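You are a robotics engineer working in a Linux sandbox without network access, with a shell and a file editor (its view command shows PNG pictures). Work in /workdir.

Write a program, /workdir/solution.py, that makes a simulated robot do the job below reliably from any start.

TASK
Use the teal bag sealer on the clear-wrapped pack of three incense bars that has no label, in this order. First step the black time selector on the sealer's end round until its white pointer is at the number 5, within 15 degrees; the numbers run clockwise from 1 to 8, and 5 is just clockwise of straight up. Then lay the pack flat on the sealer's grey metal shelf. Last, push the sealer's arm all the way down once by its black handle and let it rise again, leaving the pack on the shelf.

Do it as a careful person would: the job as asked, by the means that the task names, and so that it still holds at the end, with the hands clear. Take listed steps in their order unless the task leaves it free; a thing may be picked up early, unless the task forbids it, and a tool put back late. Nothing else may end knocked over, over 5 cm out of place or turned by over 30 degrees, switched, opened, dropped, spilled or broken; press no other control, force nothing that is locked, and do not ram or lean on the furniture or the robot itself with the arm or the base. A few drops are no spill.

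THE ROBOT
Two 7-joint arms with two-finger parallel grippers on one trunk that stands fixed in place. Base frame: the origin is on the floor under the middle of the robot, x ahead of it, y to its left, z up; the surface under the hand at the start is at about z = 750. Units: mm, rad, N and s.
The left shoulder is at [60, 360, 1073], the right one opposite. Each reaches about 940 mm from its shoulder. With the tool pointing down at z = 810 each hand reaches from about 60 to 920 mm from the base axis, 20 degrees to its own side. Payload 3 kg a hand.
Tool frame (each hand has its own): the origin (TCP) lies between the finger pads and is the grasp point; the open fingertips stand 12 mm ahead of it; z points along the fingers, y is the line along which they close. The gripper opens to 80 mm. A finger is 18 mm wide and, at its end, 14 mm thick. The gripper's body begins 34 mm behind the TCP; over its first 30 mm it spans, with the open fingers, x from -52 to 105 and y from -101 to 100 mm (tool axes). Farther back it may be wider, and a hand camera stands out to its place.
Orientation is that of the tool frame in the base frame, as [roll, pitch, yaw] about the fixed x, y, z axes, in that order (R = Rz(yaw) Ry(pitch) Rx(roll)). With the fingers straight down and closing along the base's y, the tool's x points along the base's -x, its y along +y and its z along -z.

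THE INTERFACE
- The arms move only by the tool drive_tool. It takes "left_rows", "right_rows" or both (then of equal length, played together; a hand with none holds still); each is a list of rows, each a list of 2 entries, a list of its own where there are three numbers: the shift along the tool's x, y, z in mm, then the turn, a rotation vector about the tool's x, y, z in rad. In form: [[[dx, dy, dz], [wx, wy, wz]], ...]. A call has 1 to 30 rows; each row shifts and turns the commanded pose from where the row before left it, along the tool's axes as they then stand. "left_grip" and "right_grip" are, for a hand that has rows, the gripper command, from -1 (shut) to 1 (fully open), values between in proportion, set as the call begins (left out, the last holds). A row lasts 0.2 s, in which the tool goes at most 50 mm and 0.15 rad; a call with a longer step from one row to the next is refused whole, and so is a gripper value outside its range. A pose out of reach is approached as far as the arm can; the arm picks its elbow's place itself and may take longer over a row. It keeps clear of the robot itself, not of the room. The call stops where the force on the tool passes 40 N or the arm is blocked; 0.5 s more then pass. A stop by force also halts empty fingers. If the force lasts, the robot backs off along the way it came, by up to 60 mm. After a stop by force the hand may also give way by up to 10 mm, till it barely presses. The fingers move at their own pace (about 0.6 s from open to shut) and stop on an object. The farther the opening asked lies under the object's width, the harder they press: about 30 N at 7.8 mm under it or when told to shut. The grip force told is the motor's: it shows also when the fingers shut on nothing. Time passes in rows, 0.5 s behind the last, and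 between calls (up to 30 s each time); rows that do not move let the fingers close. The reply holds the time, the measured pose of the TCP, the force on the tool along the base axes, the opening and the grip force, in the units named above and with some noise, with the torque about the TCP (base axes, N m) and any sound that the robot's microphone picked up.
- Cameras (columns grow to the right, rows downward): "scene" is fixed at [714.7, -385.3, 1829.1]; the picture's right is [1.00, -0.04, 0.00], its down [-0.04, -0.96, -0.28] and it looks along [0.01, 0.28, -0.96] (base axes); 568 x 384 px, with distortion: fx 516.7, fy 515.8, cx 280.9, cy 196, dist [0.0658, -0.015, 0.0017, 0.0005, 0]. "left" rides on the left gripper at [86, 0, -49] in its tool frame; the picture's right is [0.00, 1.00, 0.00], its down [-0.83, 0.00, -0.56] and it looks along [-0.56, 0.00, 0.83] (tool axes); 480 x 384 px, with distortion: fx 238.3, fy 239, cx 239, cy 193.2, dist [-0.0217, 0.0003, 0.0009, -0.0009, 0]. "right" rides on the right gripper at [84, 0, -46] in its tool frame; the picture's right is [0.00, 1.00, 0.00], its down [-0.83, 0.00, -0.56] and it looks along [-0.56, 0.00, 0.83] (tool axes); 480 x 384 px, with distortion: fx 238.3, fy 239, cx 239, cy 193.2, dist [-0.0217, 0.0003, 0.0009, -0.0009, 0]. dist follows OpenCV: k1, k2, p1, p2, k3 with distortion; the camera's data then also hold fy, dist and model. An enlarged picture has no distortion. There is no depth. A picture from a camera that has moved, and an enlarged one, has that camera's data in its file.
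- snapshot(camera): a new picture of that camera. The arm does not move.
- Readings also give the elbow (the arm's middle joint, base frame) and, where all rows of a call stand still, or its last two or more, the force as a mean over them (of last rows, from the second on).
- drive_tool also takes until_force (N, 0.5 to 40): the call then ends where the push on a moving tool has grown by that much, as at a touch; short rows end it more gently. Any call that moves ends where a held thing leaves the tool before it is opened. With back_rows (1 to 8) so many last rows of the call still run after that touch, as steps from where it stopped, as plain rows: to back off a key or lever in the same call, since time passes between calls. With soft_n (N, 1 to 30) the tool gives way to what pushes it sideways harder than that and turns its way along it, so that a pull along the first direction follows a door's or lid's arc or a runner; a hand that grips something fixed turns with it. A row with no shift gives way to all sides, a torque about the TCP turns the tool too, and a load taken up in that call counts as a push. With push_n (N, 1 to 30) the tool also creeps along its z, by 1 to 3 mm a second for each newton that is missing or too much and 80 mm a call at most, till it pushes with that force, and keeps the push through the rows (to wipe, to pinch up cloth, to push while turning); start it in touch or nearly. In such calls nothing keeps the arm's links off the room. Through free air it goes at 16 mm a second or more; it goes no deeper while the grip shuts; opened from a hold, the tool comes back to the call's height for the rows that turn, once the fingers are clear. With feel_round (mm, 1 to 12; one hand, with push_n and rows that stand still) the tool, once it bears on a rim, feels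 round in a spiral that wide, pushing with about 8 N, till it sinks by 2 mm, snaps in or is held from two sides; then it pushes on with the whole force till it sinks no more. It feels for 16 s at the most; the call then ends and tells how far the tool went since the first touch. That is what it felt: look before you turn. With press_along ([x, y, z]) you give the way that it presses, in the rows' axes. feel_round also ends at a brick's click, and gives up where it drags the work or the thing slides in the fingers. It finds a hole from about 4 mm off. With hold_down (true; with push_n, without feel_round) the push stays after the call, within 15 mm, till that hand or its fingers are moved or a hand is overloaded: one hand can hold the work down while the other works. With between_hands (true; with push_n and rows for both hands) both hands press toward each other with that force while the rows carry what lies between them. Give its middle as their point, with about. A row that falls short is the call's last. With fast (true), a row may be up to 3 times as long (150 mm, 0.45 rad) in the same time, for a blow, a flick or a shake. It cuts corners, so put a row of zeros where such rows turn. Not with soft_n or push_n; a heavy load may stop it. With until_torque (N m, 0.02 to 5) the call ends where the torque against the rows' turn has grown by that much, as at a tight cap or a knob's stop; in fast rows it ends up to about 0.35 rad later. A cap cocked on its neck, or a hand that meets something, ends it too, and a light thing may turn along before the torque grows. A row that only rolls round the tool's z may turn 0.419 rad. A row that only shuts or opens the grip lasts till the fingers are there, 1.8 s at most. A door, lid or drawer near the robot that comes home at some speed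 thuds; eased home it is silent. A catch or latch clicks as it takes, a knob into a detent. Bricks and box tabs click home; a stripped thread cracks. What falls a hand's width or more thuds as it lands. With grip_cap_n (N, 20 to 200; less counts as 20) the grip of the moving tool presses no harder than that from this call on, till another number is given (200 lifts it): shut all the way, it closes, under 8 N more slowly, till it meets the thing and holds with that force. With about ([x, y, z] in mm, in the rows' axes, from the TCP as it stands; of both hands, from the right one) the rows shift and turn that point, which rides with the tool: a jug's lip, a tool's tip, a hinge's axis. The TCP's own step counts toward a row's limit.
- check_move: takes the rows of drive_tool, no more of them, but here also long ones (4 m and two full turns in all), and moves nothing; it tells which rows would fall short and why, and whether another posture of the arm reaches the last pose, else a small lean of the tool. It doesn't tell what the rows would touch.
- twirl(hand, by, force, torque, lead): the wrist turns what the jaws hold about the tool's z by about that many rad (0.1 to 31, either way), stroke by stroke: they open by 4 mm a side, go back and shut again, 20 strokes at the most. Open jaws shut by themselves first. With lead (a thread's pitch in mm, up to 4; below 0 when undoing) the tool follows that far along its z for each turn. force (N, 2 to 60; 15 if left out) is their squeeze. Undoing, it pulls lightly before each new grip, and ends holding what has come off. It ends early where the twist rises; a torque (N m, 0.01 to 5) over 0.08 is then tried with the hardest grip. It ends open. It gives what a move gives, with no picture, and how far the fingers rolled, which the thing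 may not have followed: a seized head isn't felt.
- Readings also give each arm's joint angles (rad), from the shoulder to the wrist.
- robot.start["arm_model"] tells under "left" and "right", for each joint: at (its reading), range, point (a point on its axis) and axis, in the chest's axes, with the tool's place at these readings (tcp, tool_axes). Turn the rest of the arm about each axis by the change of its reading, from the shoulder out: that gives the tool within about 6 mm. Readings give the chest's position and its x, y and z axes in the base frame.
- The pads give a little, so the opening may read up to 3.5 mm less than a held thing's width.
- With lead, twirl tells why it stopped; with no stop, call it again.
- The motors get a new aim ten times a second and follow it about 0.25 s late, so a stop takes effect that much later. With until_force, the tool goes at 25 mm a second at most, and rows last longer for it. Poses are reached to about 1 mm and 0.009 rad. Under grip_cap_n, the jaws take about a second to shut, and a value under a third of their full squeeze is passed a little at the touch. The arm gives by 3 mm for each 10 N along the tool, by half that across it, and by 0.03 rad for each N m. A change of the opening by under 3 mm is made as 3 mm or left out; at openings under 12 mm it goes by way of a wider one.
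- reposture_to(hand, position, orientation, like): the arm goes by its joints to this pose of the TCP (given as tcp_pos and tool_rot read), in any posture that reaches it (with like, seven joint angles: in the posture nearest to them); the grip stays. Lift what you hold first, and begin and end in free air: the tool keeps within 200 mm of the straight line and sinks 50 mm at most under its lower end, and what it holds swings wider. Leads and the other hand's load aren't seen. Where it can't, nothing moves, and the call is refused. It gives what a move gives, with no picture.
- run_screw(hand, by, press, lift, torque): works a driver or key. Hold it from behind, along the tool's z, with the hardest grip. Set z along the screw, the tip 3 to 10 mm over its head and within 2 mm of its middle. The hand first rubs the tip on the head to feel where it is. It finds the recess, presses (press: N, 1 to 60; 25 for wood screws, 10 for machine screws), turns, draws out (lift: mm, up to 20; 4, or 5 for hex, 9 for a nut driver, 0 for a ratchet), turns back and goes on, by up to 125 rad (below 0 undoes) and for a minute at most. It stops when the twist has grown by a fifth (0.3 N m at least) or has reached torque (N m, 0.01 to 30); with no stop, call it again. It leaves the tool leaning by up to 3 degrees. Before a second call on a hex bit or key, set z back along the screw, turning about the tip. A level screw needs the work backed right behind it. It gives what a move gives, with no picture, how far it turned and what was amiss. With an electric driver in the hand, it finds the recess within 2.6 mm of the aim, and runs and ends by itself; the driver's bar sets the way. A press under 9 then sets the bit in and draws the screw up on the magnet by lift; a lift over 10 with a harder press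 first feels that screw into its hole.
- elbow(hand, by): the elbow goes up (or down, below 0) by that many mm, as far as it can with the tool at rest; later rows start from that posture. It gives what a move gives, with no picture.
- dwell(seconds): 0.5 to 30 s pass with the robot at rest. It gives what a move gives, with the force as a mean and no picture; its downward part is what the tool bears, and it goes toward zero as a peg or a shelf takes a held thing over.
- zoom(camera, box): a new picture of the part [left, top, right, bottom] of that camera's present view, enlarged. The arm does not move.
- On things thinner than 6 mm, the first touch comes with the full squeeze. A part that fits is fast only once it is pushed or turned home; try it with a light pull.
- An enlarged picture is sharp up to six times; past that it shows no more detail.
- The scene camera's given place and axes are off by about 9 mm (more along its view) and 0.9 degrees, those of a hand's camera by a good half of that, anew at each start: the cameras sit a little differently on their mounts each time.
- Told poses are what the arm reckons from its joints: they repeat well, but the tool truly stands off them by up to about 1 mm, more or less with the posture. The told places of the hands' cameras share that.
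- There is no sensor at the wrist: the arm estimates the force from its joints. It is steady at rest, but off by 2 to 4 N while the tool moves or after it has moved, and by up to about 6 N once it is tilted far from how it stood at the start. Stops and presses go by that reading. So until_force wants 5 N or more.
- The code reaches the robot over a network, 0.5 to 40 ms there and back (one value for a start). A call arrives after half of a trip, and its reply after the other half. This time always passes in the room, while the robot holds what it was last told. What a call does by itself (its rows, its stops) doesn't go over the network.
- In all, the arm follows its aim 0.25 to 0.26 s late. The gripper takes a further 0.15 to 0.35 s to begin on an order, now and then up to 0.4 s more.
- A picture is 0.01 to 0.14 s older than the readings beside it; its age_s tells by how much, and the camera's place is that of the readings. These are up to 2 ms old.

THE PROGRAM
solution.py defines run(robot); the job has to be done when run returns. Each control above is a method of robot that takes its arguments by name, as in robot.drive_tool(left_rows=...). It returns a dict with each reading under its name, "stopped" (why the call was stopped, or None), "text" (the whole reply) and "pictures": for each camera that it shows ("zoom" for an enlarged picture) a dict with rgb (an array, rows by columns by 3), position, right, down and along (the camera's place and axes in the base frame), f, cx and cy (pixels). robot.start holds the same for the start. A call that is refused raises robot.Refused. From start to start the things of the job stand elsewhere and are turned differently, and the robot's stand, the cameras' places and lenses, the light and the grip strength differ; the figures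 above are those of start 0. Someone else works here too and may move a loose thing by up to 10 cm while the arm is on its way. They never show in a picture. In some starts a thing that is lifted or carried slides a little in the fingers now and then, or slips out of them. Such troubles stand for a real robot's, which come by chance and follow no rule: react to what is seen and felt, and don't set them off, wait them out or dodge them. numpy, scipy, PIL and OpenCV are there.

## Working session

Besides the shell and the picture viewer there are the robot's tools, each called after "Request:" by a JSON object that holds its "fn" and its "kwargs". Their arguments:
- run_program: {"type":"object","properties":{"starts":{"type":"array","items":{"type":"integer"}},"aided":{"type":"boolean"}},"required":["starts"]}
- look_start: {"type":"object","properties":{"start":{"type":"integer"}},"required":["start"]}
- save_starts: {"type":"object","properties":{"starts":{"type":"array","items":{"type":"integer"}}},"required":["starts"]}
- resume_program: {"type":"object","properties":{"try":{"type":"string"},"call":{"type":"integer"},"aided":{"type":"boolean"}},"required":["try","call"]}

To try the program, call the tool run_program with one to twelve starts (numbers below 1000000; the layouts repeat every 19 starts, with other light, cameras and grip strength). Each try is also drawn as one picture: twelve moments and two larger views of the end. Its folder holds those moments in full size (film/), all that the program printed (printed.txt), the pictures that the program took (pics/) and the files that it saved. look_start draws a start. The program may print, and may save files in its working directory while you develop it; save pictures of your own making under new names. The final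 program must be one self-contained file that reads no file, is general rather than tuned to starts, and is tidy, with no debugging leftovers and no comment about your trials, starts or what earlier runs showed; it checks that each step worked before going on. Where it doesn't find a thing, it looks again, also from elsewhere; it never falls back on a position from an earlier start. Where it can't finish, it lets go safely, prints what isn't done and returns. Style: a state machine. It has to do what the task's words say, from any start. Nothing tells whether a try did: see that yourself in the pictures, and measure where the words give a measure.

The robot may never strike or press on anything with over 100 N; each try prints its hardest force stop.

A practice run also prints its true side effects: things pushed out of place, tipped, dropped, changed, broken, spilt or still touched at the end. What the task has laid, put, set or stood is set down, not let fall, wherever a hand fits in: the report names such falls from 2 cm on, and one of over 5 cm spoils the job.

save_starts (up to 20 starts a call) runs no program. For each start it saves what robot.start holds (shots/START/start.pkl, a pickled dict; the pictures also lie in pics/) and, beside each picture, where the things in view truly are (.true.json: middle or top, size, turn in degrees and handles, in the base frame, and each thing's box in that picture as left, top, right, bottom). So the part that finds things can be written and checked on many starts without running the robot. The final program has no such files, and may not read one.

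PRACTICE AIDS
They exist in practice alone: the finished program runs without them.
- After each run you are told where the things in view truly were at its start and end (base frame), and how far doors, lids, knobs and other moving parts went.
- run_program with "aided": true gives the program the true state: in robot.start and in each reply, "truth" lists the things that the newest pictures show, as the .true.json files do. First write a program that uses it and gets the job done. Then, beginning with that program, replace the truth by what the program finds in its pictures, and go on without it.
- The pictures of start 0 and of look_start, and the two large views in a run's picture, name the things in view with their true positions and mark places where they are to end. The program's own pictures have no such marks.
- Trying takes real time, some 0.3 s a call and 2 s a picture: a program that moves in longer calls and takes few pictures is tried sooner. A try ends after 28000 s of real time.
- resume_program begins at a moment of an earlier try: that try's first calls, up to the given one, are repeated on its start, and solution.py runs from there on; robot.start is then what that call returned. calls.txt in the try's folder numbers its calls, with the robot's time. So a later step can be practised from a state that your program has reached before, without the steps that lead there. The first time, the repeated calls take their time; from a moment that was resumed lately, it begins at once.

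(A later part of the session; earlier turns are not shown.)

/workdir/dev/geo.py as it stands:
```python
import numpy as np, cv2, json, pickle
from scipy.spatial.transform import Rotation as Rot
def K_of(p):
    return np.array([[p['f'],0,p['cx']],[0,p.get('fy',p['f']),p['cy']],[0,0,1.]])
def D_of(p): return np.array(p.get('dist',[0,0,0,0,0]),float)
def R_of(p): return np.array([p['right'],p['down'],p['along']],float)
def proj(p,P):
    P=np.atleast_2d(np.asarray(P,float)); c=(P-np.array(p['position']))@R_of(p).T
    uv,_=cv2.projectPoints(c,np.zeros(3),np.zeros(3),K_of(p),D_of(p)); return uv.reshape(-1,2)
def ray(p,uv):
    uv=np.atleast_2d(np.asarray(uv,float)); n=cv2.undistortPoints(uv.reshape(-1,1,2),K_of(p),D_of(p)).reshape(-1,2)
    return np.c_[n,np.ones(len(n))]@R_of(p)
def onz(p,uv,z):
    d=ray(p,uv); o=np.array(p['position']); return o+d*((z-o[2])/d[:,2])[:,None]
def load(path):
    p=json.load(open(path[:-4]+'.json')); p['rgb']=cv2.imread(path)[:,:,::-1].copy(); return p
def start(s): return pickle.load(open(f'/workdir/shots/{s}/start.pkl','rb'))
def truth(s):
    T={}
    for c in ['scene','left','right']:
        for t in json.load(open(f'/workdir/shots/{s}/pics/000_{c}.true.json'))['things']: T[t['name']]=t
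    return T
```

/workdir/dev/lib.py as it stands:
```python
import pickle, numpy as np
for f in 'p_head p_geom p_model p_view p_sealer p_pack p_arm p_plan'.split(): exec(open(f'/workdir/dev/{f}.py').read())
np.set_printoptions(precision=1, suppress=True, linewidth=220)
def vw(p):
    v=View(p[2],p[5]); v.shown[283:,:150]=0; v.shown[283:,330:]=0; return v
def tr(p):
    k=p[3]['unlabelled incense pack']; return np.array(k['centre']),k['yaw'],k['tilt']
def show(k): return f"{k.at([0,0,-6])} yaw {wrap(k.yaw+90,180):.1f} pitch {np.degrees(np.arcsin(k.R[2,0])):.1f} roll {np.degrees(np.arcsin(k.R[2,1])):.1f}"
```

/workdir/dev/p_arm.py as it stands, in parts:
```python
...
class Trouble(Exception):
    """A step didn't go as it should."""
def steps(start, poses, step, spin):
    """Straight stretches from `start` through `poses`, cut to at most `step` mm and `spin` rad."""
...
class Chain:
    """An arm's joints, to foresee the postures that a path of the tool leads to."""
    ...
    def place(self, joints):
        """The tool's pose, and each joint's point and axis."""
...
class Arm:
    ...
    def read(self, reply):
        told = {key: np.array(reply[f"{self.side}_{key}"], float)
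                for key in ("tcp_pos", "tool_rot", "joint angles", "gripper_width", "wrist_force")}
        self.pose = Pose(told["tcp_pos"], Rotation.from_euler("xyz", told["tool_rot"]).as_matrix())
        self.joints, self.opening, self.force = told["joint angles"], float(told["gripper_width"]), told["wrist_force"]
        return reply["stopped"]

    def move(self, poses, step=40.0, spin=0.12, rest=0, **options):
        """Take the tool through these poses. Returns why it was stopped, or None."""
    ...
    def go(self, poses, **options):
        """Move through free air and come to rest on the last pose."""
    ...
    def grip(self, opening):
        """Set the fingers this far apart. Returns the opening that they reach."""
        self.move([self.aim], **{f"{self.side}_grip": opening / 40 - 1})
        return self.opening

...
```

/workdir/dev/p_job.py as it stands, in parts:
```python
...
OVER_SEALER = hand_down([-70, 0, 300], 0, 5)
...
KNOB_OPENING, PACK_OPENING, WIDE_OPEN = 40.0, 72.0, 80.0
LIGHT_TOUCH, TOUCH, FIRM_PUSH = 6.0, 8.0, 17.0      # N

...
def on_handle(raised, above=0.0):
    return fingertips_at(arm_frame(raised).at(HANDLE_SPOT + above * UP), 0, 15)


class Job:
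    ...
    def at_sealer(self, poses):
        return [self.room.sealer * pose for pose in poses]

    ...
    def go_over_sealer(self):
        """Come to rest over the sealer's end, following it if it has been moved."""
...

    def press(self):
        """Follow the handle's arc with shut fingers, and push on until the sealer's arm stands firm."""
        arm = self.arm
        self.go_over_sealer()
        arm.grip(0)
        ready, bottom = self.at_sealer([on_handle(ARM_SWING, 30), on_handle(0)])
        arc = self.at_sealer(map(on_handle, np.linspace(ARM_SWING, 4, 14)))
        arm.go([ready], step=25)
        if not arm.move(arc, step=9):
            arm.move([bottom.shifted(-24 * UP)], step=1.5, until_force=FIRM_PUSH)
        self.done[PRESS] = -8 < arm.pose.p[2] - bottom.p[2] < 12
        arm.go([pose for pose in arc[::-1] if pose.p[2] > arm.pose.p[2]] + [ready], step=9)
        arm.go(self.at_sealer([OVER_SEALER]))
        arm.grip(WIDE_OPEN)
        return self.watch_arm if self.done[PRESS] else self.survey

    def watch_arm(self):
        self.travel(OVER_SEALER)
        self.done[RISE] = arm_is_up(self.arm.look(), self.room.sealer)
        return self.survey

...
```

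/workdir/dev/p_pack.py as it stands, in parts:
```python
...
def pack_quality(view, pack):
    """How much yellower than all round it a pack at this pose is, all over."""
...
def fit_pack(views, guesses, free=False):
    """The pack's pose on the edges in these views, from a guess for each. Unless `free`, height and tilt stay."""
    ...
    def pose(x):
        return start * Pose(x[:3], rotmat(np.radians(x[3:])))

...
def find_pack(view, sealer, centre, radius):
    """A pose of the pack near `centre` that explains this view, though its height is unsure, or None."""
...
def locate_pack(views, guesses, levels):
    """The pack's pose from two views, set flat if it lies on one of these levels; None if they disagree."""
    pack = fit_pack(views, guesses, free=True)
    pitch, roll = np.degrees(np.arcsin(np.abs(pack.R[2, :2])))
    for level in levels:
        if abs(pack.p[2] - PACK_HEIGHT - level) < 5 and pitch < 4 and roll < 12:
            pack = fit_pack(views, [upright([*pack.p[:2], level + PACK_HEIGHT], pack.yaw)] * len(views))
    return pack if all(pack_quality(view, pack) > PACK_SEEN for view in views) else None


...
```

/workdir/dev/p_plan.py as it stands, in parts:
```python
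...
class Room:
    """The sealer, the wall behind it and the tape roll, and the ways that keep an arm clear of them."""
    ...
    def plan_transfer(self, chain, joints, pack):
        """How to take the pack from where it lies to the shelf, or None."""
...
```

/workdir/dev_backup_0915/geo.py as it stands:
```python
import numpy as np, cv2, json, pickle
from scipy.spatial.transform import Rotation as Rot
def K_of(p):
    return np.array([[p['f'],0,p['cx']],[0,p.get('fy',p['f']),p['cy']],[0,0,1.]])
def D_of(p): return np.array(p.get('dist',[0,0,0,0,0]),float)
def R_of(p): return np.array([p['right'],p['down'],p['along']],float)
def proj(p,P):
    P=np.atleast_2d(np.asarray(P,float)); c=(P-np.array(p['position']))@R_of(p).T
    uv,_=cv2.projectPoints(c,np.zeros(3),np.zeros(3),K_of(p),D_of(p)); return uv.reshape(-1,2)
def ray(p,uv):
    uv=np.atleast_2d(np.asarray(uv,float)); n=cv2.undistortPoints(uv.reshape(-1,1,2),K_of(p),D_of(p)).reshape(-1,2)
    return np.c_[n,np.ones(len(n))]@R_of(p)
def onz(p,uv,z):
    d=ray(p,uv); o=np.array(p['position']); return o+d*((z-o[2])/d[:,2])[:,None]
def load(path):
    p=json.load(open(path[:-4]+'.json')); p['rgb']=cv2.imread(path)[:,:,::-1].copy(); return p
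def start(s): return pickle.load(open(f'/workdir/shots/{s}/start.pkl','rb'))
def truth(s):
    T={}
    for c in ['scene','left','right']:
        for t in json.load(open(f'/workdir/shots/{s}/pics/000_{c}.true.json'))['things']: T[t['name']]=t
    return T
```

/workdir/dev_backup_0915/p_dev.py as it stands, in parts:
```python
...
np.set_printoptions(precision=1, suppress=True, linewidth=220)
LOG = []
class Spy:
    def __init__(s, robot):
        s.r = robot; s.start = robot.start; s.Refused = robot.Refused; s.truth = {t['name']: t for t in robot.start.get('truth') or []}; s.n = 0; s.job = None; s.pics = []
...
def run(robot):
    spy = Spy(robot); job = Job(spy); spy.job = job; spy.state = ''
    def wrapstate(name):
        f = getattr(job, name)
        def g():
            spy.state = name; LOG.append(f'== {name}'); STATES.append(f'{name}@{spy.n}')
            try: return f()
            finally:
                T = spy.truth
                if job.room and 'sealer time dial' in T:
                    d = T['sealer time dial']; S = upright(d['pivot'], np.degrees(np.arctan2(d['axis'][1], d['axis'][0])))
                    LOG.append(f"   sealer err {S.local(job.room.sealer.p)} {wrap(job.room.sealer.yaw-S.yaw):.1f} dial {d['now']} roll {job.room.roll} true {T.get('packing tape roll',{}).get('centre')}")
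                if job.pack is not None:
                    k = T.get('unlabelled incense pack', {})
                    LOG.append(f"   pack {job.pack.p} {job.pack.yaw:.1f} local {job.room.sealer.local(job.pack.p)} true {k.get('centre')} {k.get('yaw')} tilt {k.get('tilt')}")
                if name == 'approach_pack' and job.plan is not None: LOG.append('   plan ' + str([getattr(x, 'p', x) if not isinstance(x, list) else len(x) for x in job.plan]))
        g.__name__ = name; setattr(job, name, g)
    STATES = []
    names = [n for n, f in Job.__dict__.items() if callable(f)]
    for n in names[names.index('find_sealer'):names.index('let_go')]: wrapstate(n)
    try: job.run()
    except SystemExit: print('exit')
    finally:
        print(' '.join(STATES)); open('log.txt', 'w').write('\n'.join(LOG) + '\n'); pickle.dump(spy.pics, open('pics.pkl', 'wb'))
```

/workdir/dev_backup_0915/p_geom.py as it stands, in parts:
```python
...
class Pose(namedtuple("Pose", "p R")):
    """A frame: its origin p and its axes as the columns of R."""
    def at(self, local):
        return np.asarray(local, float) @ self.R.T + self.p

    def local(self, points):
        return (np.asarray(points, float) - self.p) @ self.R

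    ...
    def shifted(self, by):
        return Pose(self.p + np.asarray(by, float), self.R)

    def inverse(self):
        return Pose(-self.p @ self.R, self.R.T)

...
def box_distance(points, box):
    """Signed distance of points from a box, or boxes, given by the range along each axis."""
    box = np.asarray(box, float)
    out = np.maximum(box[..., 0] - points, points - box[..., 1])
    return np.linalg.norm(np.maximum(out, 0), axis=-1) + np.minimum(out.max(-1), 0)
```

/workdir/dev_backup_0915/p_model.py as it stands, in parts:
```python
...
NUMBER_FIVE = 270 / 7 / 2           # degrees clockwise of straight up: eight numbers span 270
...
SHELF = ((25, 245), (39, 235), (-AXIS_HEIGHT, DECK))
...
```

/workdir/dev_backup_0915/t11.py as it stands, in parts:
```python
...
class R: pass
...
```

```bash
cd /workdir/dev; cat t11.py; cat > t14.py <<'E'
from lib import *
import geo,time
P={p[0]:p for p in pickle.load(open('../runs/009_start2/pics.pkl','rb'))}
S=Pose(*P[84][4]); room=Room(S); room.roll=np.array([587.,129])
vs=[vw(P[n]) for n in (88,84)]; gs=[find_pack(v,S,S.at([0,260,0]),440) for v in vs]
k=locate_pack(vs,gs,(room.table,room.shelf)); print(show(k))
st=geo.start(2); ch=Chain(st['arm_model']['right'],Pose(np.array(st['chest position']),np.transpose(st['chest axes'])))
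t=time.time(); pl=room.plan_transfer(ch,np.array([0.33,0.57,0.08,1.19,-0.04,1.38,0.4]),k); print(time.time()-t)
print(pl.grip.p,pl.grip.R[:,2]*10,pl.lift,S.local(pl.place.p),(k*pl.grip).R[:,2]*10)
v=vw(P[90]); s=fit_pack([v],[k]); print(gap(s,k),pack_quality(v,s))
E
python3 t14.py
```

```text
import pickle,time,sys
from geo import start,truth
exec(''.join(open(f'/workdir/dev/p_{n}.py').read() for n in ('head','geom','model','view','sealer','pack','arm','plan')))
np.set_printoptions(precision=2,suppress=True,linewidth=200)
class R: pass
for s in map(int,sys.argv[1:]):
    r=R();r.start=start(s);T=truth(s);d=T['sealer time dial'];S=upright(d['pivot'],np.degrees(np.arctan2(d['axis'][1],d['axis'][0])));pk=T['unlabelled incense pack']
    arm=Arm(r,'right' if S.p[1]<0 else 'left');room=Room(S);room.roll=S.at([-163,439,0])[:2]
    P=upright(np.array(pk['centre'])+[0,0,6],pk['yaw']+90)
    sv=S*hand_down([-160,300,300])
    m,_,arm.joints=room.foresee(arm.chain,arm.joints,[sv],OPEN_HAND);arm.aim=sv
    t=time.time();pl=room.plan_transfer(arm.chain,arm.joints,P);t=time.time()-t
    if pl is None:
        t2=time.time();sl=room.plan_slide(arm.chain,arm.joints,P);print(s,f'{m:.0f} {t:.1f}s slide {time.time()-t2:.1f}s',sl and (P.local(sl.contact.p),sl.contact.R[:,2],sl.shift));continue
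    place=S.inverse()*pl.place
    print(s,f'{m:.0f} {t:.1f}s grip',pl.grip.p,pl.grip.R[:,2],'place',place.p,round(place.yaw),'turn',round(wrap(place.yaw+S.yaw-P.yaw)),len(pl.approach),len(pl.carry))
[709.7 -61.4 787.7] yaw 57.2 pitch -18.1 roll -11.0
1.2220277786254883
[ 0. -0.  2.] [ -0.   0. -10.] [ 0.   0.  84.6] [ 75. 137.  41.] [ 3.6  0.  -9.3]
(np.float64(2.2374993111832913), np.float64(0.29442161670772327)) 0.11408341
```

```bash
cd /workdir/dev; python3 - <<'E'
s=open('p_dev.py').read()
s=s.replace('''LOG = []
''','''LOG = []
DROPS = 0; SKIP_TIMER = False; SKIP_PRESS = False
''')
s=s.replace('''{job.pack.yaw:.1f} local''','''{job.pack.yaw:.1f} pitch/roll {np.degrees(np.arcsin(job.pack.R[2,:2]))} local''')
s=s.replace('''    STATES = []
''','''    STATES = []
    if SKIP_TIMER: globals()['read_pointer'] = lambda *a: NUMBER_FIVE
    if SKIP_PRESS: job.done[PRESS] = job.done[RISE] = True
    rng = np.random.default_rng(int(robot.start['pictures']['scene']['rgb'].sum())); real_carry = job.carry; drops = [DROPS]
    def carry():
        if not drops[0]: return real_carry()
        drops[0] -= 1
        arm, (_, grip, lift, way, _) = job.arm, job.plan
        arm.go([(job.pack * grip).shifted(lift)], step=15)
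        path = steps(arm.aim, way, 5, 0.02); inside = np.array([box_distance(job.room.sealer.local((p * grip.inverse()).p)[:2], SHELF[:2]) for p in path])
        want = rng.uniform(-10, 100); n = int(np.argmin(np.abs(inside - want)))
        arm.go([path[n]], step=25, spin=0.1); arm.grip(62); print(f'injected drop {inside[n]:.0f} from shelf'); raise Trouble('drop')
    job.carry = carry
    real_locate = locate_pack
    def spy_locate(views, guesses, levels):
        k = fit_pack(views, guesses, True); LOG.append(f"   free fit {k.at([0,0,-6])} pitch/roll {np.degrees(np.arcsin(k.R[2,:2]))} q {[round(float(pack_quality(v,k)),2) for v in views]}")
        return real_locate(views, guesses, levels)
    globals()['locate_pack'] = spy_locate
''')
s=s.replace("print(' '.join(STATES))","print(' '.join(x for x in STATES if x.split('@')[0] not in ('make_room','measure_pack','lay_down','watch_arm','withdraw','carry','approach_pack')))")
open('p_dev.py','w').write(s)
E
cat > build.sh <<'E'
#!/bin/bash
# ./build.sh [dev [drops skip_timer skip_press]]
cd /workdir/dev
cat p_head.py p_geom.py p_model.py p_view.py p_sealer.py p_pack.py p_arm.py p_plan.py p_job.py > final.py
if [ "$1" = dev ]; then cat final.py p_dev.py | sed "s/^DROPS = 0; SKIP_TIMER = False; SKIP_PRESS = False/DROPS = ${2:-0}; SKIP_TIMER = ${3:-0}; SKIP_PRESS = ${4:-0}/" > ../solution.py; else cp final.py ../solution.py; fi
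python3 -m py_compile ../solution.py && rm -rf ../__pycache__
E
./build.sh dev; grep -n "^DROPS" ../solution.py
```

```text
1183:DROPS = 0; SKIP_TIMER = 0; SKIP_PRESS = 0
```

Request:
{"fn": "run_program", "kwargs": {"starts": [2,1,9,5], "aided": true}}

```text
start 2: the program ran to its end; ended at 153 s after 83 calls; force stops 0; side effects: none; picture: runs/011_start2/film.png
truly, at the start (base frame, mm): sealer time dial middle [742.0, -310.0, 783.0], turned to 38.6 degrees (shut 0.0, open 270.0); unlabelled incense pack middle [700.0, 21.0, 756.0], turned -105.0 degrees; sealer shelf top [885.0, -205.0, 812.0], turned -90.0 degrees; sealer arm middle [904.0, -310.0, 917.0], turned to -0.0 degrees (shut 0.0, open 30.0); packing tape roll middle [587.0, 129.0, 774.0], turned -90.0 degrees
truly, at the end (base frame, mm): sealer time dial middle [742.0, -311.0, 783.0], turned to 155.4 degrees (shut 0.0, open 270.0); unlabelled incense pack middle [825.0, -174.0, 818.0], turned -180.0 degrees; sealer shelf top [885.0, -205.0, 812.0], turned -90.0 degrees; sealer arm middle [904.0, -310.0, 917.0], turned to -0.0 degrees (shut 0.0, open 30.0); new cellophane bag middle [638.0, -75.0, 750.0]; new cellophane bag middle [638.0, -155.0, 750.0]; packing tape roll middle [587.0, 129.0, 774.0], turned -90.0 degrees
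truly, parts that move: sealer time dial turns from 0 (shut) to 270 (open) degrees: 38.6 at the start, 38.6 to 155.4 on the way, 155.4 at the end; sealer arm turns from 0 (shut) to 30 (open) degrees: -0 at the start, -0 to 29.2 on the way, -0 at the end
Done.
find_sealer@0 measure_sealer@1 read_timer@13 turn_timer@15 read_timer@37 survey@41 pick@48 survey@61 press@65 survey@78

start 1: the program ran to its end; ended at 171 s after 95 calls; force stops 0; side effects: none; picture: runs/011_start1/film.png
truly, at the start (base frame, mm): sealer time dial middle [692.0, -310.0, 783.0], turned to 38.6 degrees (shut 0.0, open 270.0); unlabelled incense pack middle [721.0, 3.0, 756.0], turned 91.0 degrees; sealer shelf top [835.0, -205.0, 812.0], turned -90.0 degrees; sealer arm middle [854.0, -310.0, 917.0], turned to -0.0 degrees (shut 0.0, open 30.0); packing tape roll middle [537.0, 129.0, 774.0], turned -90.0 degrees
truly, at the end (base frame, mm): sealer time dial middle [692.0, -311.0, 783.0], turned to 154.2 degrees (shut 0.0, open 270.0); unlabelled incense pack middle [840.0, -175.0, 818.0], turned 75.0 degrees; sealer shelf top [835.0, -205.0, 812.0], turned -90.0 degrees; sealer arm middle [854.0, -310.0, 917.0], turned to -0.0 degrees (shut 0.0, open 30.0); new cellophane bag middle [588.0, -75.0, 750.0]; new cellophane bag middle [588.0, -155.0, 750.0]; packing tape roll middle [537.0, 129.0, 774.0], turned -90.0 degrees
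truly, parts that move: sealer time dial turns from 0 (shut) to 270 (open) degrees: 38.6 at the start, 38.6 to 154.2 on the way, 154.2 at the end; sealer arm turns from 0 (shut) to 30 (open) degrees: -0 at the start, -0 to 29.3 on the way, -0 at the end
    52 carry stopped in row 6 (right hand): the held thing left the tool; the commanded pose is now the measured one {}
carry: the right hand was stopped: stopped in row 6 (right hand): the held thing left the tool; the commanded pose is now the measured one
Done.
find_sealer@0 measure_sealer@1 read_timer@11 turn_timer@13 read_timer@35 survey@39 pick@45 recover@52 survey@54 pick@60 survey@73 press@77 survey@89

start 9: the program ran to its end; ended at 198 s after 106 calls; force stops 0; side effects: none; picture: runs/011_start9/film.png
truly, at the start (base frame, mm): sealer time dial middle [542.0, -310.0, 783.0], turned to 38.6 degrees (shut 0.0, open 270.0); unlabelled incense pack middle [399.0, 9.0, 756.0], turned -79.0 degrees; sealer shelf top [685.0, -205.0, 812.0], turned -90.0 degrees; sealer arm middle [704.0, -310.0, 917.0], turned to -0.0 degrees (shut 0.0, open 30.0)
truly, at the end (base frame, mm): sealer time dial middle [542.0, -311.0, 783.0], turned to 153.9 degrees (shut 0.0, open 270.0); unlabelled incense pack middle [686.0, -157.0, 818.0], turned -75.0 degrees; sealer shelf top [685.0, -206.0, 812.0], turned -90.0 degrees; sealer arm middle [704.0, -311.0, 917.0], turned to -0.0 degrees (shut 0.0, open 30.0); new cellophane bag middle [438.0, -75.0, 750.0]; new cellophane bag middle [438.0, -155.0, 750.0]; packing tape roll middle [387.0, 129.0, 774.0], turned -90.0 degrees
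truly, parts that move: sealer time dial turns from 0 (shut) to 270 (open) degrees: 38.6 at the start, 38.6 to 158.5 on the way, 153.9 at the end; sealer arm turns from 0 (shut) to 30 (open) degrees: -0 at the start, -0 to 29.3 on the way, -0 at the end
Done.
find_sealer@0 measure_sealer@1 read_timer@11 turn_timer@13 read_timer@35 turn_timer@38 read_timer@45 survey@49 slide@56 survey@63 pick@70 survey@83 press@87 survey@99

start 5: the program ran to its end; ended at 156 s after 85 calls; force stops 0; side effects: none; picture: runs/011_start5/film.png
truly, at the start (base frame, mm): sealer time dial middle [542.0, -310.0, 783.0], turned to 38.6 degrees (shut 0.0, open 270.0); unlabelled incense pack middle [518.0, 84.0, 756.0], turned 152.0 degrees; sealer shelf top [685.0, -205.0, 812.0], turned -90.0 degrees; sealer arm middle [704.0, -310.0, 917.0], turned to -0.0 degrees (shut 0.0, open 30.0); pino label slip middle [747.0, 82.0, 762.0], its own corners [[724.0, 98.0, 762.0], [723.0, 66.0, 762.0], [771.0, 66.0, 762.0], [772.0, 98.0, 762.0]], 100% lying open
truly, at the end (base frame, mm): sealer time dial middle [542.0, -310.0, 783.0], turned to 155.6 degrees (shut 0.0, open 270.0); unlabelled incense pack middle [688.0, -172.0, 818.0], turned 119.0 degrees; sealer shelf top [685.0, -205.0, 812.0], turned -90.0 degrees; sealer arm middle [704.0, -310.0, 917.0], turned to -0.0 degrees (shut 0.0, open 30.0); new cellophane bag middle [438.0, -75.0, 750.0]; new cellophane bag middle [438.0, -155.0, 750.0]; packing tape roll middle [387.0, 129.0, 774.0], turned -90.0 degrees
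truly, parts that move: sealer time dial turns from 0 (shut) to 270 (open) degrees: 38.6 at the start, 38.6 to 155.6 on the way, 155.6 at the end; sealer arm turns from 0 (shut) to 30 (open) degrees: -0 at the start, -0 to 29.3 on the way, -0 at the end
Done.
find_sealer@0 measure_sealer@1 read_timer@13 turn_timer@15 read_timer@37 survey@41 pick@49 survey@62 press@67 survey@79
```

```bash
cd /workdir/runs; for s in 2 1 9 5; do grep -A8 "== press" 011_start$s/log.txt | grep -v snapshot | cut -c1-120 | sed -n 5,7p; grep "free fit" -A2 011_start$s/log.txt | grep -v "sealer err" | grep -v "^--"| cut -c1-200; done; grep -h "sealer arm turns" -o 009_*/printed.txt; sed -n '/== pick/,/== survey/p' 011_start1/log.txt | cut -c1-130 | head -30
```

```text
  70 t=119.0 r n=3 {} p=[863.7, -309.1, 1021.1] F=[0.7, -0.2, -0.6] w=0.0 q=[0.06, 0.76, 0.0, 1.14, -0.03, 0.98, 0.08] e
  71 t=122.9 r n=17 {} p=[803.7, -309.2, 895.4] F=[2.9, 0.1, 6.8] w=0.0 q=[0.07, 0.69, 0.0, 1.61, -0.04, 0.58, 0.1] el=[
  72 t=127.9 r n=28 {'until_force': 17.0} p=[800.7, -309.1, 876.1] F=[0.5, 0.0, 7.4] w=0.0 q=[0.07, 0.71, 0.0, 1.62, -0.
   free fit [701.6  21.2 756.2] pitch/roll [ 0.4 -5. ] q [0.14, 0.21]
   pack [700.8  21.6 763.5] 165.4 pitch/roll [ 0. -0.] local [-48.1 331.2 -21. ] true [700.0, 21.0, 756.0] -105.0 tilt 0
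   free fit [ 823.9 -174.5  817.4] pitch/roll [-0.6 -1.2] q [0.27, 0.24]
   pack [ 822.9 -174.5  825.5] 90.4 pitch/roll [-0. -0.] local [ 73.5 134.8  41. ] true [825.0, -174.0, 818.0] -180.0 tilt 0
   free fit [ 824.3 -174.4  817. ] pitch/roll [-0.6 -1.2] q [0.28, 0.24]
   pack [ 822.9 -174.6  825.5] 90.5 pitch/roll [-0. -0.] local [ 73.5 134.7  41. ] true [825.0, -174.0, 818.0] -180.0 tilt 0
  82 t=140.2 r n=17 {} p=[753.3, -310.9, 894.0] F=[1.3, -0.7, 8.0] w=0.0 q=[-0.09, 0.56, 0.17, 1.84, -0.22, 0.49, 0.22] 
  83 t=145.2 r n=28 {'until_force': 17.0} p=[750.8, -311.0, 874.6] F=[-1.2, -0.4, 7.3] w=0.0 q=[-0.08, 0.59, 0.15, 1.85,
  84 t=149.9 r n=21 {} p=[814.7, -310.9, 1017.1] F=[-1.9, -0.4, 0.7] w=0.0 q=[-0.08, 0.57, 0.19, 1.48, -0.16, 0.84, 0.16
   free fit [719.9   0.9 753.3] pitch/roll [-0.1  3.9] q [0.14, 0.2]
   pack [717.9   1.3 763.1] 0.2 pitch/roll [-0.  0.] local [ 17.  312.1 -21. ] true [721.0, 3.0, 756.0] 91.0 tilt 0
   free fit [719.6  -0.3 753.3] pitch/roll [-0.1  5.2] q [0.13, 0.21]
   pack [717.8   0.3 763.1] 0.7 pitch/roll [-0.  0.] local [ 16.9 311.2 -21. ] true [720.0, 2.0, 756.0] 91.0 tilt 0
   free fit [ 836.5 -176.3  819.4] pitch/roll [1.7 2.1] q [0.25, 0.24]
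   pack [ 835.8 -176.   825.1] 164.9 pitch/roll [0. 0.] local [135.3 135.1  41. ] true [840.0, -175.0, 818.0] 75.0 tilt 0
   free fit [ 836.5 -176.3  819.6] pitch/roll [2.  2.9] q [0.26, 0.23]
   pack [ 835.9 -176.1  825.1] 165.0 pitch/roll [0. 0.] local [135.5 135.   41. ] true [840.0, -175.0, 818.0] 75.0 tilt 0
  92 t=165.0 r n=17 {} p=[603.1, -311.2, 894.5] F=[-2.4, -0.3, 6.5] w=0.0 q=[-0.1, 0.21, 0.17, 2.42, -0.21, 0.25, 0.26] 
  93 t=169.8 r n=28 {'until_force': 17.0} p=[600.9, -310.8, 874.4] F=[-1.4, -0.8, 6.1] w=0.0 q=[-0.08, 0.26, 0.14, 2.42,
  94 t=174.6 r n=21 {} p=[663.4, -311.5, 1017.8] F=[-0.1, -0.3, -0.9] w=0.0 q=[-0.13, 0.12, 0.21, 2.14, -0.08, 0.62, 0.1
   free fit [400.    8.5 756.3] pitch/roll [-0.2 -2.5] q [0.15, 0.23]
   pack [399.5   8.5 763.6] 10.6 pitch/roll [-0. -0.] local [-151.  319.  -21.] true [399.0, 9.0, 756.0] -79.0 tilt 0
   free fit [494.1   9.5 755.2] pitch/roll [-0.4 -3.2] q [0.13, 0.22]
   pack [492.8   9.7 763.6] 10.7 pitch/roll [-0. -0.] local [-57.7 320.4 -21. ] true [493.0, 10.0, 756.0] -79.0 tilt 0
   free fit [ 686.4 -158.   818.2] pitch/roll [-0.8 -4.4] q [0.28, 0.24]
   pack [ 685.3 -158.3  825.6] 14.8 pitch/roll [-0. -0.] local [135.4 153.   41. ] true [686.0, -157.0, 818.0] -75.0 tilt 0
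   free fit [ 686.  -158.   817.6] pitch/roll [-0.4 -4.5] q [0.27, 0.24]
   pack [ 684.6 -158.5  825.6] 14.8 pitch/roll [-0. -0.] local [134.7 152.9  41. ] true [686.0, -157.0, 818.0] -75.0 tilt 0
  72 t=125.7 r n=17 {} p=[603.9, -310.2, 893.8] F=[2.4, -0.8, 5.8] w=0.0 q=[-0.09, 0.22, 0.16, 2.41, -0.22, 0.26, 0.27] 
  73 t=130.5 r n=28 {'until_force': 17.0} p=[601.2, -310.4, 874.4] F=[-0.9, -1.5, 7.2] w=0.0 q=[-0.07, 0.26, 0.14, 2.42,
  74 t=135.2 r n=21 {} p=[666.1, -310.0, 1017.6] F=[-0.1, -0.8, -1.9] w=0.0 q=[-0.13, 0.13, 0.22, 2.13, -0.08, 0.62, 0.1
   free fit [519.1  83.4 755.2] pitch/roll [-0.7 -0.7] q [0.17, 0.24]
   pack [518.2  83.2 763.3] 61.8 pitch/roll [-0.  0.] local [-32.9 393.3 -21. ] true [518.0, 84.0, 756.0] 152.0 tilt 0
   free fit [ 688.3 -172.1  816.6] pitch/roll [-0.9 -2.4] q [0.3, 0.25]
   pack [ 686.4 -172.3  825.3] 29.7 pitch/roll [-0. -0.] local [135.1 137.6  41. ] true [688.0, -172.0, 818.0] 119.0 tilt 0
   free fit [ 688.7 -172.1  816.2] pitch/roll [-0.6 -2.8] q [0.3, 0.24]
   pack [ 686.5 -172.6  825.3] 29.9 pitch/roll [-0. -0.] local [135.2 137.3  41. ] true [688.0, -172.0, 818.0] 119.0 tilt 0
== pick
  46 t=72.2 r n=1 {'right_grip': 0.8} p=[672.0, 1.0, 850.5] F=[0.0, -0.5, 1.3] w=72.1 q=[0.3, 0.78, 0.29, 1.52, -0.26, 0.88, 0.67]
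  47 t=73.9 r n=6 {} p=[671.8, 1.2, 797.9] F=[0.0, -0.9, 0.3] w=72.1 q=[0.32, 0.88, 0.26, 1.49, -0.28, 0.81, 0.67] el=[ 333. -247.
  48 snapshot right
  49 t=75.4 r n=5 {'until_force': 8.0} p=[672.6, 1.0, 777.9] F=[0.0, -0.5, 1.2] w=72.1 q=[0.33, 0.92, 0.26, 1.48, -0.29, 0.78, 0.6
  50 t=77.3 r n=7 {'until_force': 8.0} p=[672.5, 1.0, 766.1] F=[0.6, 0.6, 0.8] w=72.1 q=[0.33, 0.94, 0.25, 1.47, -0.29, 0.77, 0.67
  51 t=79.0 r n=1 {'right_grip': -1.0} p=[672.4, 0.9, 766.2] F=[1.0, 0.7, 0.8] w=48.3 q=[0.33, 0.94, 0.25, 1.47, -0.29, 0.77, 0.68
   sealer err [1.2 0.2 1.1] -0.1 dial 154.2 roll [538.8 129.2] true [537.0, 129.0, 774.0]
   pack [717.6   2.1 763.1] 1.0 pitch/roll [-0.  0.] local [ 16.8 312.9 -21. ] true [721.0, 2.0, 756.0] 91.0 tilt 0
== carry
  52 t=80.7 r n=8 {} p=[672.8, 0.8, 844.0] F=[-0.7, -0.1, 0.6] w=0.0 q=[0.31, 0.79, 0.27, 1.51, -0.26, 0.87, 0.66] el=[ 321. -252.
   sealer err [1.2 0.2 1.1] -0.1 dial 154.2 roll [538.8 129.2] true [537.0, 129.0, 774.0]
   pack [717.6   2.1 763.1] 1.0 pitch/roll [-0.  0.] local [ 16.8 312.9 -21. ] true [720.0, 2.0, 756.0] 91.0 tilt 0
== recover
  53 t=83.6 r n=4 {'until_force': 16.0} p=[672.9, 1.3, 904.2] F=[-0.6, -0.5, 0.4] w=0.0 q=[0.3, 0.7, 0.29, 1.51, -0.23, 0.96, 0.64
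  54 t=84.9 r n=1 {'right_grip': 1.0} p=[672.9, 1.3, 904.3] F=[-0.6, -0.5, 0.5] w=79.7 q=[0.3, 0.7, 0.29, 1.51, -0.23, 0.96, 0.64]
   sealer err [1.2 0.2 1.1] -0.1 dial 154.2 roll [538.8 129.2] true [537.0, 129.0, 774.0]
   pack [717.6   2.1 763.1] 1.0 pitch/roll [-0.  0.] local [ 16.8 312.9 -21. ] true [720.0, 2.0, 756.0] 91.0 tilt 0
== survey
== pick
  61 t=97.8 r n=1 {'right_grip': 0.8} p=[672.4, 0.1, 850.1] F=[-0.6, -0.9, 0.1] w=71.8 q=[0.29, 0.79, 0.3, 1.51, -0.28, 0.89, 0.68
  62 t=99.5 r n=6 {} p=[671.8, 0.2, 797.0] F=[-0.5, -0.6, 1.2] w=71.8 q=[0.31, 0.88, 0.28, 1.49, -0.3, 0.81, 0.68] el=[ 334. -249.
  63 snapshot right
  64 t=101.1 r n=5 {'until_force': 8.0} p=[672.4, 0.2, 777.7] F=[-1.1, 0.6, 1.0] w=71.8 q=[0.31, 0.92, 0.27, 1.48, -0.3, 0.78, 0.6
  65 t=103.2 r n=8 {'until_force': 8.0} p=[671.8, 0.1, 765.1] F=[-0.9, 0.8, 1.6] w=71.8 q=[0.32, 0.94, 0.26, 1.47, -0.3, 0.77, 0.6
  66 t=104.8 r n=1 {'right_grip': -1.0} p=[671.8, 0.1, 765.1] F=[-0.7, 0.9, 1.7] w=48.3 q=[0.32, 0.94, 0.26, 1.47, -0.3, 0.77, 0.6
   sealer err [1.2 0.2 1.1] -0.1 dial 154.2 roll [536.8 127.2] true [537.0, 129.0, 774.0]
   pack [717.2   1.1 763.1] 1.1 pitch/roll [-0.  0.] local [ 16.3 312.  -21. ] true [721.0, 1.0, 756.0] 91.0 tilt 0
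== carry
  67 t=107.0 r n=8 {} p=[672.2, 0.5, 849.3] F=[-0.6, 0.2, 0.1] w=48.3 q=[0.3, 0.79, 0.29, 1.51, -0.26, 0.88, 0.66] el=[ 320. -255.
```

```bash
cd /workdir/dev; python3 - <<'E'
s=open('p_job.py').read()
a=s.index('    def press(self):'); b=s.index('    def watch_arm(')
s=s[:a]+'''    def press(self):
        """Follow the handle's arc with shut fingers, and push on in small steps until it stands firm."""
        arm = self.arm
        self.go_over_sealer()
        arm.grip(0)
        ready, bottom = self.at_sealer([on_handle(ARM_SWING, 30), on_handle(0)])
        arc = self.at_sealer(map(on_handle, np.linspace(ARM_SWING, 1, 14)))
        arm.go([ready], step=25)
        unloaded = arm.force[2]
        stopped = arm.move(arc, step=9, rest=2)
        while not stopped and arm.force[2] - unloaded < FIRM_PUSH and arm.aim.p[2] > bottom.p[2] - 22:
            stopped = arm.move([arm.aim.shifted(-3 * UP)], step=1.5, rest=2)
        self.done[PRESS] = -10 < arm.pose.p[2] - bottom.p[2] < 10
        arm.go([pose for pose in arc[::-1] if pose.p[2] > arm.pose.p[2]] + [ready], step=9)
        arm.go(self.at_sealer([OVER_SEALER]))
        arm.grip(WIDE_OPEN)
        return self.watch_arm if self.done[PRESS] else self.survey

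'''+s[b:]
s=s.replace('LIGHT_TOUCH, TOUCH, FIRM_PUSH = 6.0, 8.0, 17.0','LIGHT_TOUCH, TOUCH, FIRM_PUSH = 6.0, 8.0, 21.0')
open('p_job.py','w').write(s)
s=open('p_pack.py').read()
s=s.replace('< 5 and pitch < 4 and roll < 12','< 9 and pitch < 6 and roll < 14')
open('p_pack.py','w').write(s)
E
./build.sh dev 2 1 0
```

```text
(no output)
```

Request:
{"fn": "run_program", "kwargs": {"starts": [8,10,11,12,13,16], "aided": true}}

```text
start 8: the program ran to its end; ended at 257 s after 127 calls; force stops 0; side effects: none; picture: runs/012_start8/film.png
truly, at the start (base frame, mm): sealer time dial middle [542.0, -310.0, 783.0], turned to 38.6 degrees (shut 0.0, open 270.0); unlabelled incense pack middle [538.0, 66.0, 756.0], turned 6.0 degrees; sealer shelf top [685.0, -205.0, 812.0], turned -90.0 degrees; sealer arm middle [704.0, -310.0, 917.0], turned to -0.0 degrees (shut 0.0, open 30.0)
truly, at the end (base frame, mm): sealer time dial middle [542.0, -310.0, 783.0], turned to 38.6 degrees (shut 0.0, open 270.0); unlabelled incense pack middle [687.0, -166.0, 818.0], turned -60.0 degrees; sealer shelf top [685.0, -205.0, 812.0], turned -90.0 degrees; sealer arm middle [704.0, -310.0, 917.0], turned to -0.0 degrees (shut 0.0, open 30.0); new cellophane bag middle [437.0, -75.0, 750.0]; new cellophane bag middle [438.0, -155.0, 750.0]; packing tape roll middle [387.0, 129.0, 774.0], turned -90.0 degrees
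truly, parts that move: sealer time dial turns from 0 (shut) to 270 (open) degrees: 38.6 at the start, 38.6 to 38.6 on the way, 38.6 at the end; sealer arm turns from 0 (shut) to 30 (open) degrees: -0 at the start, -0 to 30 on the way, -0 at the end
injected drop 94 from shelf
carry: drop
injected drop 37 from shelf
carry: drop
pick: the pack isn't where it was
Done.
find_sealer@0 measure_sealer@1 read_timer@11 survey@14 pick@21 recover@30 survey@34 pick@41 recover@51 survey@55 slide@62 survey@69 pick@75 recover@78 survey@80 pick@86 survey@99 press@104 survey@122

start 10: the program ran to its end; ended at 190 s after 101 calls; force stops 0; side effects: none; picture: runs/012_start10/film.png
truly, at the start (base frame, mm): sealer time dial middle [542.0, -310.0, 783.0], turned to 38.6 degrees (shut 0.0, open 270.0); unlabelled incense pack middle [466.0, 30.0, 756.0], turned 95.0 degrees; sealer shelf top [685.0, -205.0, 812.0], turned -90.0 degrees; sealer arm middle [704.0, -310.0, 917.0], turned to -0.0 degrees (shut 0.0, open 30.0); impulse bag sealer middle [710.0, -213.0, 797.0], turned -90.0 degrees
truly, at the end (base frame, mm): sealer time dial middle [542.0, -310.0, 783.0], turned to 38.6 degrees (shut 0.0, open 270.0); unlabelled incense pack middle [686.0, -172.0, 818.0], turned 75.0 degrees; sealer shelf top [685.0, -205.0, 812.0], turned -90.0 degrees; sealer arm middle [704.0, -310.0, 917.0], turned to -0.0 degrees (shut 0.0, open 30.0); new cellophane bag middle [438.0, -80.0, 750.0]; new cellophane bag middle [438.0, -155.0, 750.0]; packing tape roll middle [387.0, 129.0, 774.0], turned -90.0 degrees
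truly, parts that move: sealer time dial turns from 0 (shut) to 270 (open) degrees: 38.6 at the start, 38.6 to 38.6 on the way, 38.6 at the end; sealer arm turns from 0 (shut) to 30 (open) degrees: -0 at the start, -0 to 30 on the way, -0 at the end
    29 carry None {'heard': 'thud'}
injected drop 43 from shelf
carry: drop
injected drop 32 from shelf
carry: drop
Done.
find_sealer@0 measure_sealer@1 read_timer@11 survey@14 pick@20 recover@29 survey@33 pick@39 recover@48 survey@53 pick@60 survey@73 press@77 survey@95

start 11: the program ran to its end; ended at 192 s after 100 calls; force stops 0; side effects: none; picture: runs/012_start11/film.png
truly, at the start (base frame, mm): sealer time dial middle [692.0, -360.0, 783.0], turned to 38.6 degrees (shut 0.0, open 270.0); unlabelled incense pack middle [669.0, -6.0, 756.0], turned 36.0 degrees; sealer shelf top [835.0, -255.0, 812.0], turned -90.0 degrees; sealer arm middle [854.0, -360.0, 917.0], turned to -0.0 degrees (shut 0.0, open 30.0)
truly, at the end (base frame, mm): sealer time dial middle [692.0, -360.0, 783.0], turned to 38.6 degrees (shut 0.0, open 270.0); unlabelled incense pack middle [836.0, -225.0, 818.0], turned 45.0 degrees; sealer shelf top [835.0, -255.0, 812.0], turned -90.0 degrees; sealer arm middle [854.0, -360.0, 917.0], turned to -0.0 degrees (shut 0.0, open 30.0); new cellophane bag middle [588.0, -126.0, 750.0]; new cellophane bag middle [588.0, -205.0, 750.0]; packing tape roll middle [537.0, 79.0, 774.0], turned -90.0 degrees
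truly, parts that move: sealer time dial turns from 0 (shut) to 270 (open) degrees: 38.6 at the start, 38.6 to 38.6 on the way, 38.6 at the end; sealer arm turns from 0 (shut) to 30 (open) degrees: -0 at the start, -0 to 30 on the way, -0 at the end
injected drop 87 from shelf
carry: drop
injected drop 76 from shelf
carry: drop
Done.
find_sealer@0 measure_sealer@1 read_timer@11 survey@14 pick@20 recover@29 survey@33 pick@40 recover@49 survey@53 pick@59 survey@72 press@77 survey@95

start 12: the program ran to its end; ended at 292 s after 153 calls; force stops 0; side effects: pack plain was dropped, not set down; sealer arm was not taken as far as it goes; unlabelled incense pack was let fall 8 cm into its place; picture: runs/012_start12/film.png
truly, at the start (base frame, mm): sealer time dial middle [642.0, -310.0, 783.0], turned to 38.6 degrees (shut 0.0, open 270.0); unlabelled incense pack middle [597.0, 10.0, 756.0], turned -94.0 degrees; sealer shelf top [785.0, -205.0, 812.0], turned -90.0 degrees; sealer arm middle [804.0, -310.0, 917.0], turned to -0.0 degrees (shut 0.0, open 30.0)
truly, at the end (base frame, mm): sealer time dial middle [642.0, -310.0, 783.0], turned to 38.6 degrees (shut 0.0, open 270.0); unlabelled incense pack middle [685.0, -50.0, 756.0], turned -87.0 degrees; sealer shelf top [785.0, -205.0, 812.0], turned -90.0 degrees; sealer arm middle [804.0, -310.0, 917.0], turned to -0.0 degrees (shut 0.0, open 30.0); impulse bag sealer middle [810.0, -213.0, 797.0], turned -90.0 degrees; new cellophane bag middle [538.0, -155.0, 750.0]; new cellophane bag middle [541.0, -71.0, 752.0]; pino incense bar middle [830.0, 75.0, 756.0], turned -91.0 degrees; pino label slip middle [847.0, 82.0, 762.0], its own corners [[824.0, 98.0, 762.0], [823.0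, 66.0, 762.0], [871.0, 66.0, 762.0], [872.0, 98.0, 762.0]], 100% lying open; pino incense bar middle [829.0, 90.0, 756.0], turned -91.0 degrees; dusty pino bag middle [863.0, 82.0, 757.0]; pino incense bar middle [810.0, 135.0, 756.0], turned -92.0 degrees; pino label slip middle [827.0, 142.0, 763.0], its own corners [[804.0, 160.0, 763.0], [803.0, 126.0, 763.0], [851.0, 124.0, 763.0], [852.0, 158.0, 763.0]], 100% lying open; packing tape roll middle [487.0, 129.0, 774.0], turned -90.0 degrees; pino incense bar middle [809.0, 151.0, 756.0], turned -92.0 degrees; dusty pino bag middle [842.0, 142.0, 757.0]
truly, parts that move: sealer time dial turns from 0 (shut) to 270 (open) degrees: 38.6 at the start, 38.6 to 38.6 on the way, 38.6 at the end; sealer arm turns from 0 (shut) to 30 (open) degrees: -0 at the start, -0 to -0 on the way, -0 at the end
pick: the pack isn't where it was
injected drop 73 from shelf
carry: drop
injected drop 25 from shelf
carry: drop
measure_pack: the views of the pack don't agree
measure_pack: the views of the pack don't agree
measure_pack: the views of the pack don't agree
measure_pack: the views of the pack don't agree
measure_pack: the views of the pack don't agree
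measure_pack: the views of the pack don't agree
measure_pack: the views of the pack don't agree
measure_pack: the views of the pack don't agree
measure_pack: the views of the pack don't agree
measure_pack: the views of the pack don't agree
measure_pack: the views of the pack don't agree
measure_pack: the views of the pack don't agree
measure_pack: the views of the pack don't agree
measure_pack: the views of the pack don't agree
measure_pack: the views of the pack don't agree
measure_pack: the views of the pack don't agree
measure_pack: the views of the pack don't agree
Not done: lay the pack on the shelf; push the sealer's arm down; let the sealer's arm rise
find_sealer@0 measure_sealer@1 read_timer@11 survey@14 pick@20 recover@23 survey@25 pick@31 recover@40 survey@45 pick@52 recover@61 survey@66 recover@71 survey@72 recover@76 survey@77 recover@81 survey@82 recover@86 survey@87 recover@91 survey@92 recover@96 survey@97 recover@101 survey@102 recover@106 survey@107 recover@111 survey@112 recover@116 survey@117 recover@121 survey@122 recover@126 survey@127 recover@131 survey@132 recover@136 survey@137 recover@141 survey@142 recover@146 survey@147 recover@151 give_up@152

start 13: the program ran to its end; ended at 331 s after 174 calls; force stops 1, the hardest at 93 N; side effects: none; picture: runs/012_start13/film.png
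truly, at the start (base frame, mm): sealer time dial middle [692.0, -360.0, 783.0], turned to 38.6 degrees (shut 0.0, open 270.0); unlabelled incense pack middle [655.0, 26.0, 756.0], turned 4.0 degrees; sealer shelf top [835.0, -255.0, 812.0], turned -90.0 degrees; sealer arm middle [854.0, -360.0, 917.0], turned to -0.0 degrees (shut 0.0, open 30.0)
truly, at the end (base frame, mm): sealer time dial middle [692.0, -360.0, 783.0], turned to 38.6 degrees (shut 0.0, open 270.0); unlabelled incense pack middle [835.0, -221.0, 818.0], turned -60.0 degrees; sealer shelf top [835.0, -255.0, 812.0], turned -90.0 degrees; sealer arm middle [854.0, -360.0, 917.0], turned to -0.0 degrees (shut 0.0, open 30.0); new cellophane bag middle [587.0, -125.0, 750.0]; new cellophane bag middle [588.0, -205.0, 750.0]; packing tape roll middle [537.0, 79.0, 774.0], turned -90.0 degrees
truly, parts that move: sealer time dial turns from 0 (shut) to 270 (open) degrees: 38.6 at the start, 38.6 to 38.6 on the way, 38.6 at the end; sealer arm turns from 0 (shut) to 30 (open) degrees: -0 at the start, -0 to 30 on the way, -0 at the end
pick: the pack isn't where it was
pick: the pack isn't where it was
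pick: the pack isn't where it was
    62 carry stopped in row 6 (right hand): the held thing left the tool; the commanded pose is now the measured one {}
carry: the right hand was stopped: stopped in row 6 (right hand): the held thing left the tool; the commanded pose is now the measured one
pick: the pack isn't where it was
injected drop 62 from shelf
carry: drop
    107 slide stopped in row 3 (right hand): the force on the tool passed its limit at 93 N (the readings are from after the stop); the commanded pose is now the measured one {}
Done.
find_sealer@0 measure_sealer@1 read_timer@13 survey@16 pick@22 recover@25 survey@27 pick@33 recover@36 survey@38 pick@44 recover@47 survey@49 pick@55 recover@62 survey@65 pick@72 recover@75 survey@77 pick@83 recover@92 survey@96 slide@103 survey@110 slide@116 survey@123 pick@130 survey@144 press@150 survey@168

start 16: the program ran to its end; ended at 184 s after 99 calls; force stops 0; side effects: none; picture: runs/012_start16/film.png
truly, at the start (base frame, mm): sealer time dial middle [542.0, -310.0, 783.0], turned to 38.6 degrees (shut 0.0, open 270.0); unlabelled incense pack middle [536.0, 32.0, 756.0], turned 60.0 degrees; sealer shelf top [685.0, -205.0, 812.0], turned -90.0 degrees; sealer arm middle [704.0, -310.0, 917.0], turned to -0.0 degrees (shut 0.0, open 30.0)
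truly, at the end (base frame, mm): sealer time dial middle [542.0, -310.0, 783.0], turned to 38.6 degrees (shut 0.0, open 270.0); unlabelled incense pack middle [688.0, -174.0, 818.0], turned 45.0 degrees; sealer shelf top [685.0, -205.0, 812.0], turned -90.0 degrees; sealer arm middle [704.0, -310.0, 917.0], turned to -0.0 degrees (shut 0.0, open 30.0); new cellophane bag middle [438.0, -75.0, 750.0]; new cellophane bag middle [438.0, -155.0, 750.0]; packing tape roll middle [387.0, 129.0, 774.0], turned -90.0 degrees
truly, parts that move: sealer time dial turns from 0 (shut) to 270 (open) degrees: 38.6 at the start, 38.6 to 38.6 on the way, 38.6 at the end; sealer arm turns from 0 (shut) to 30 (open) degrees: -0 at the start, -0 to 30 on the way, -0 at the end
injected drop 41 from shelf
carry: drop
injected drop -9 from shelf
carry: drop
Done.
find_sealer@0 measure_sealer@1 read_timer@11 survey@14 pick@20 recover@29 survey@33 pick@39 recover@48 survey@52 pick@58 survey@71 press@76 survey@94
```

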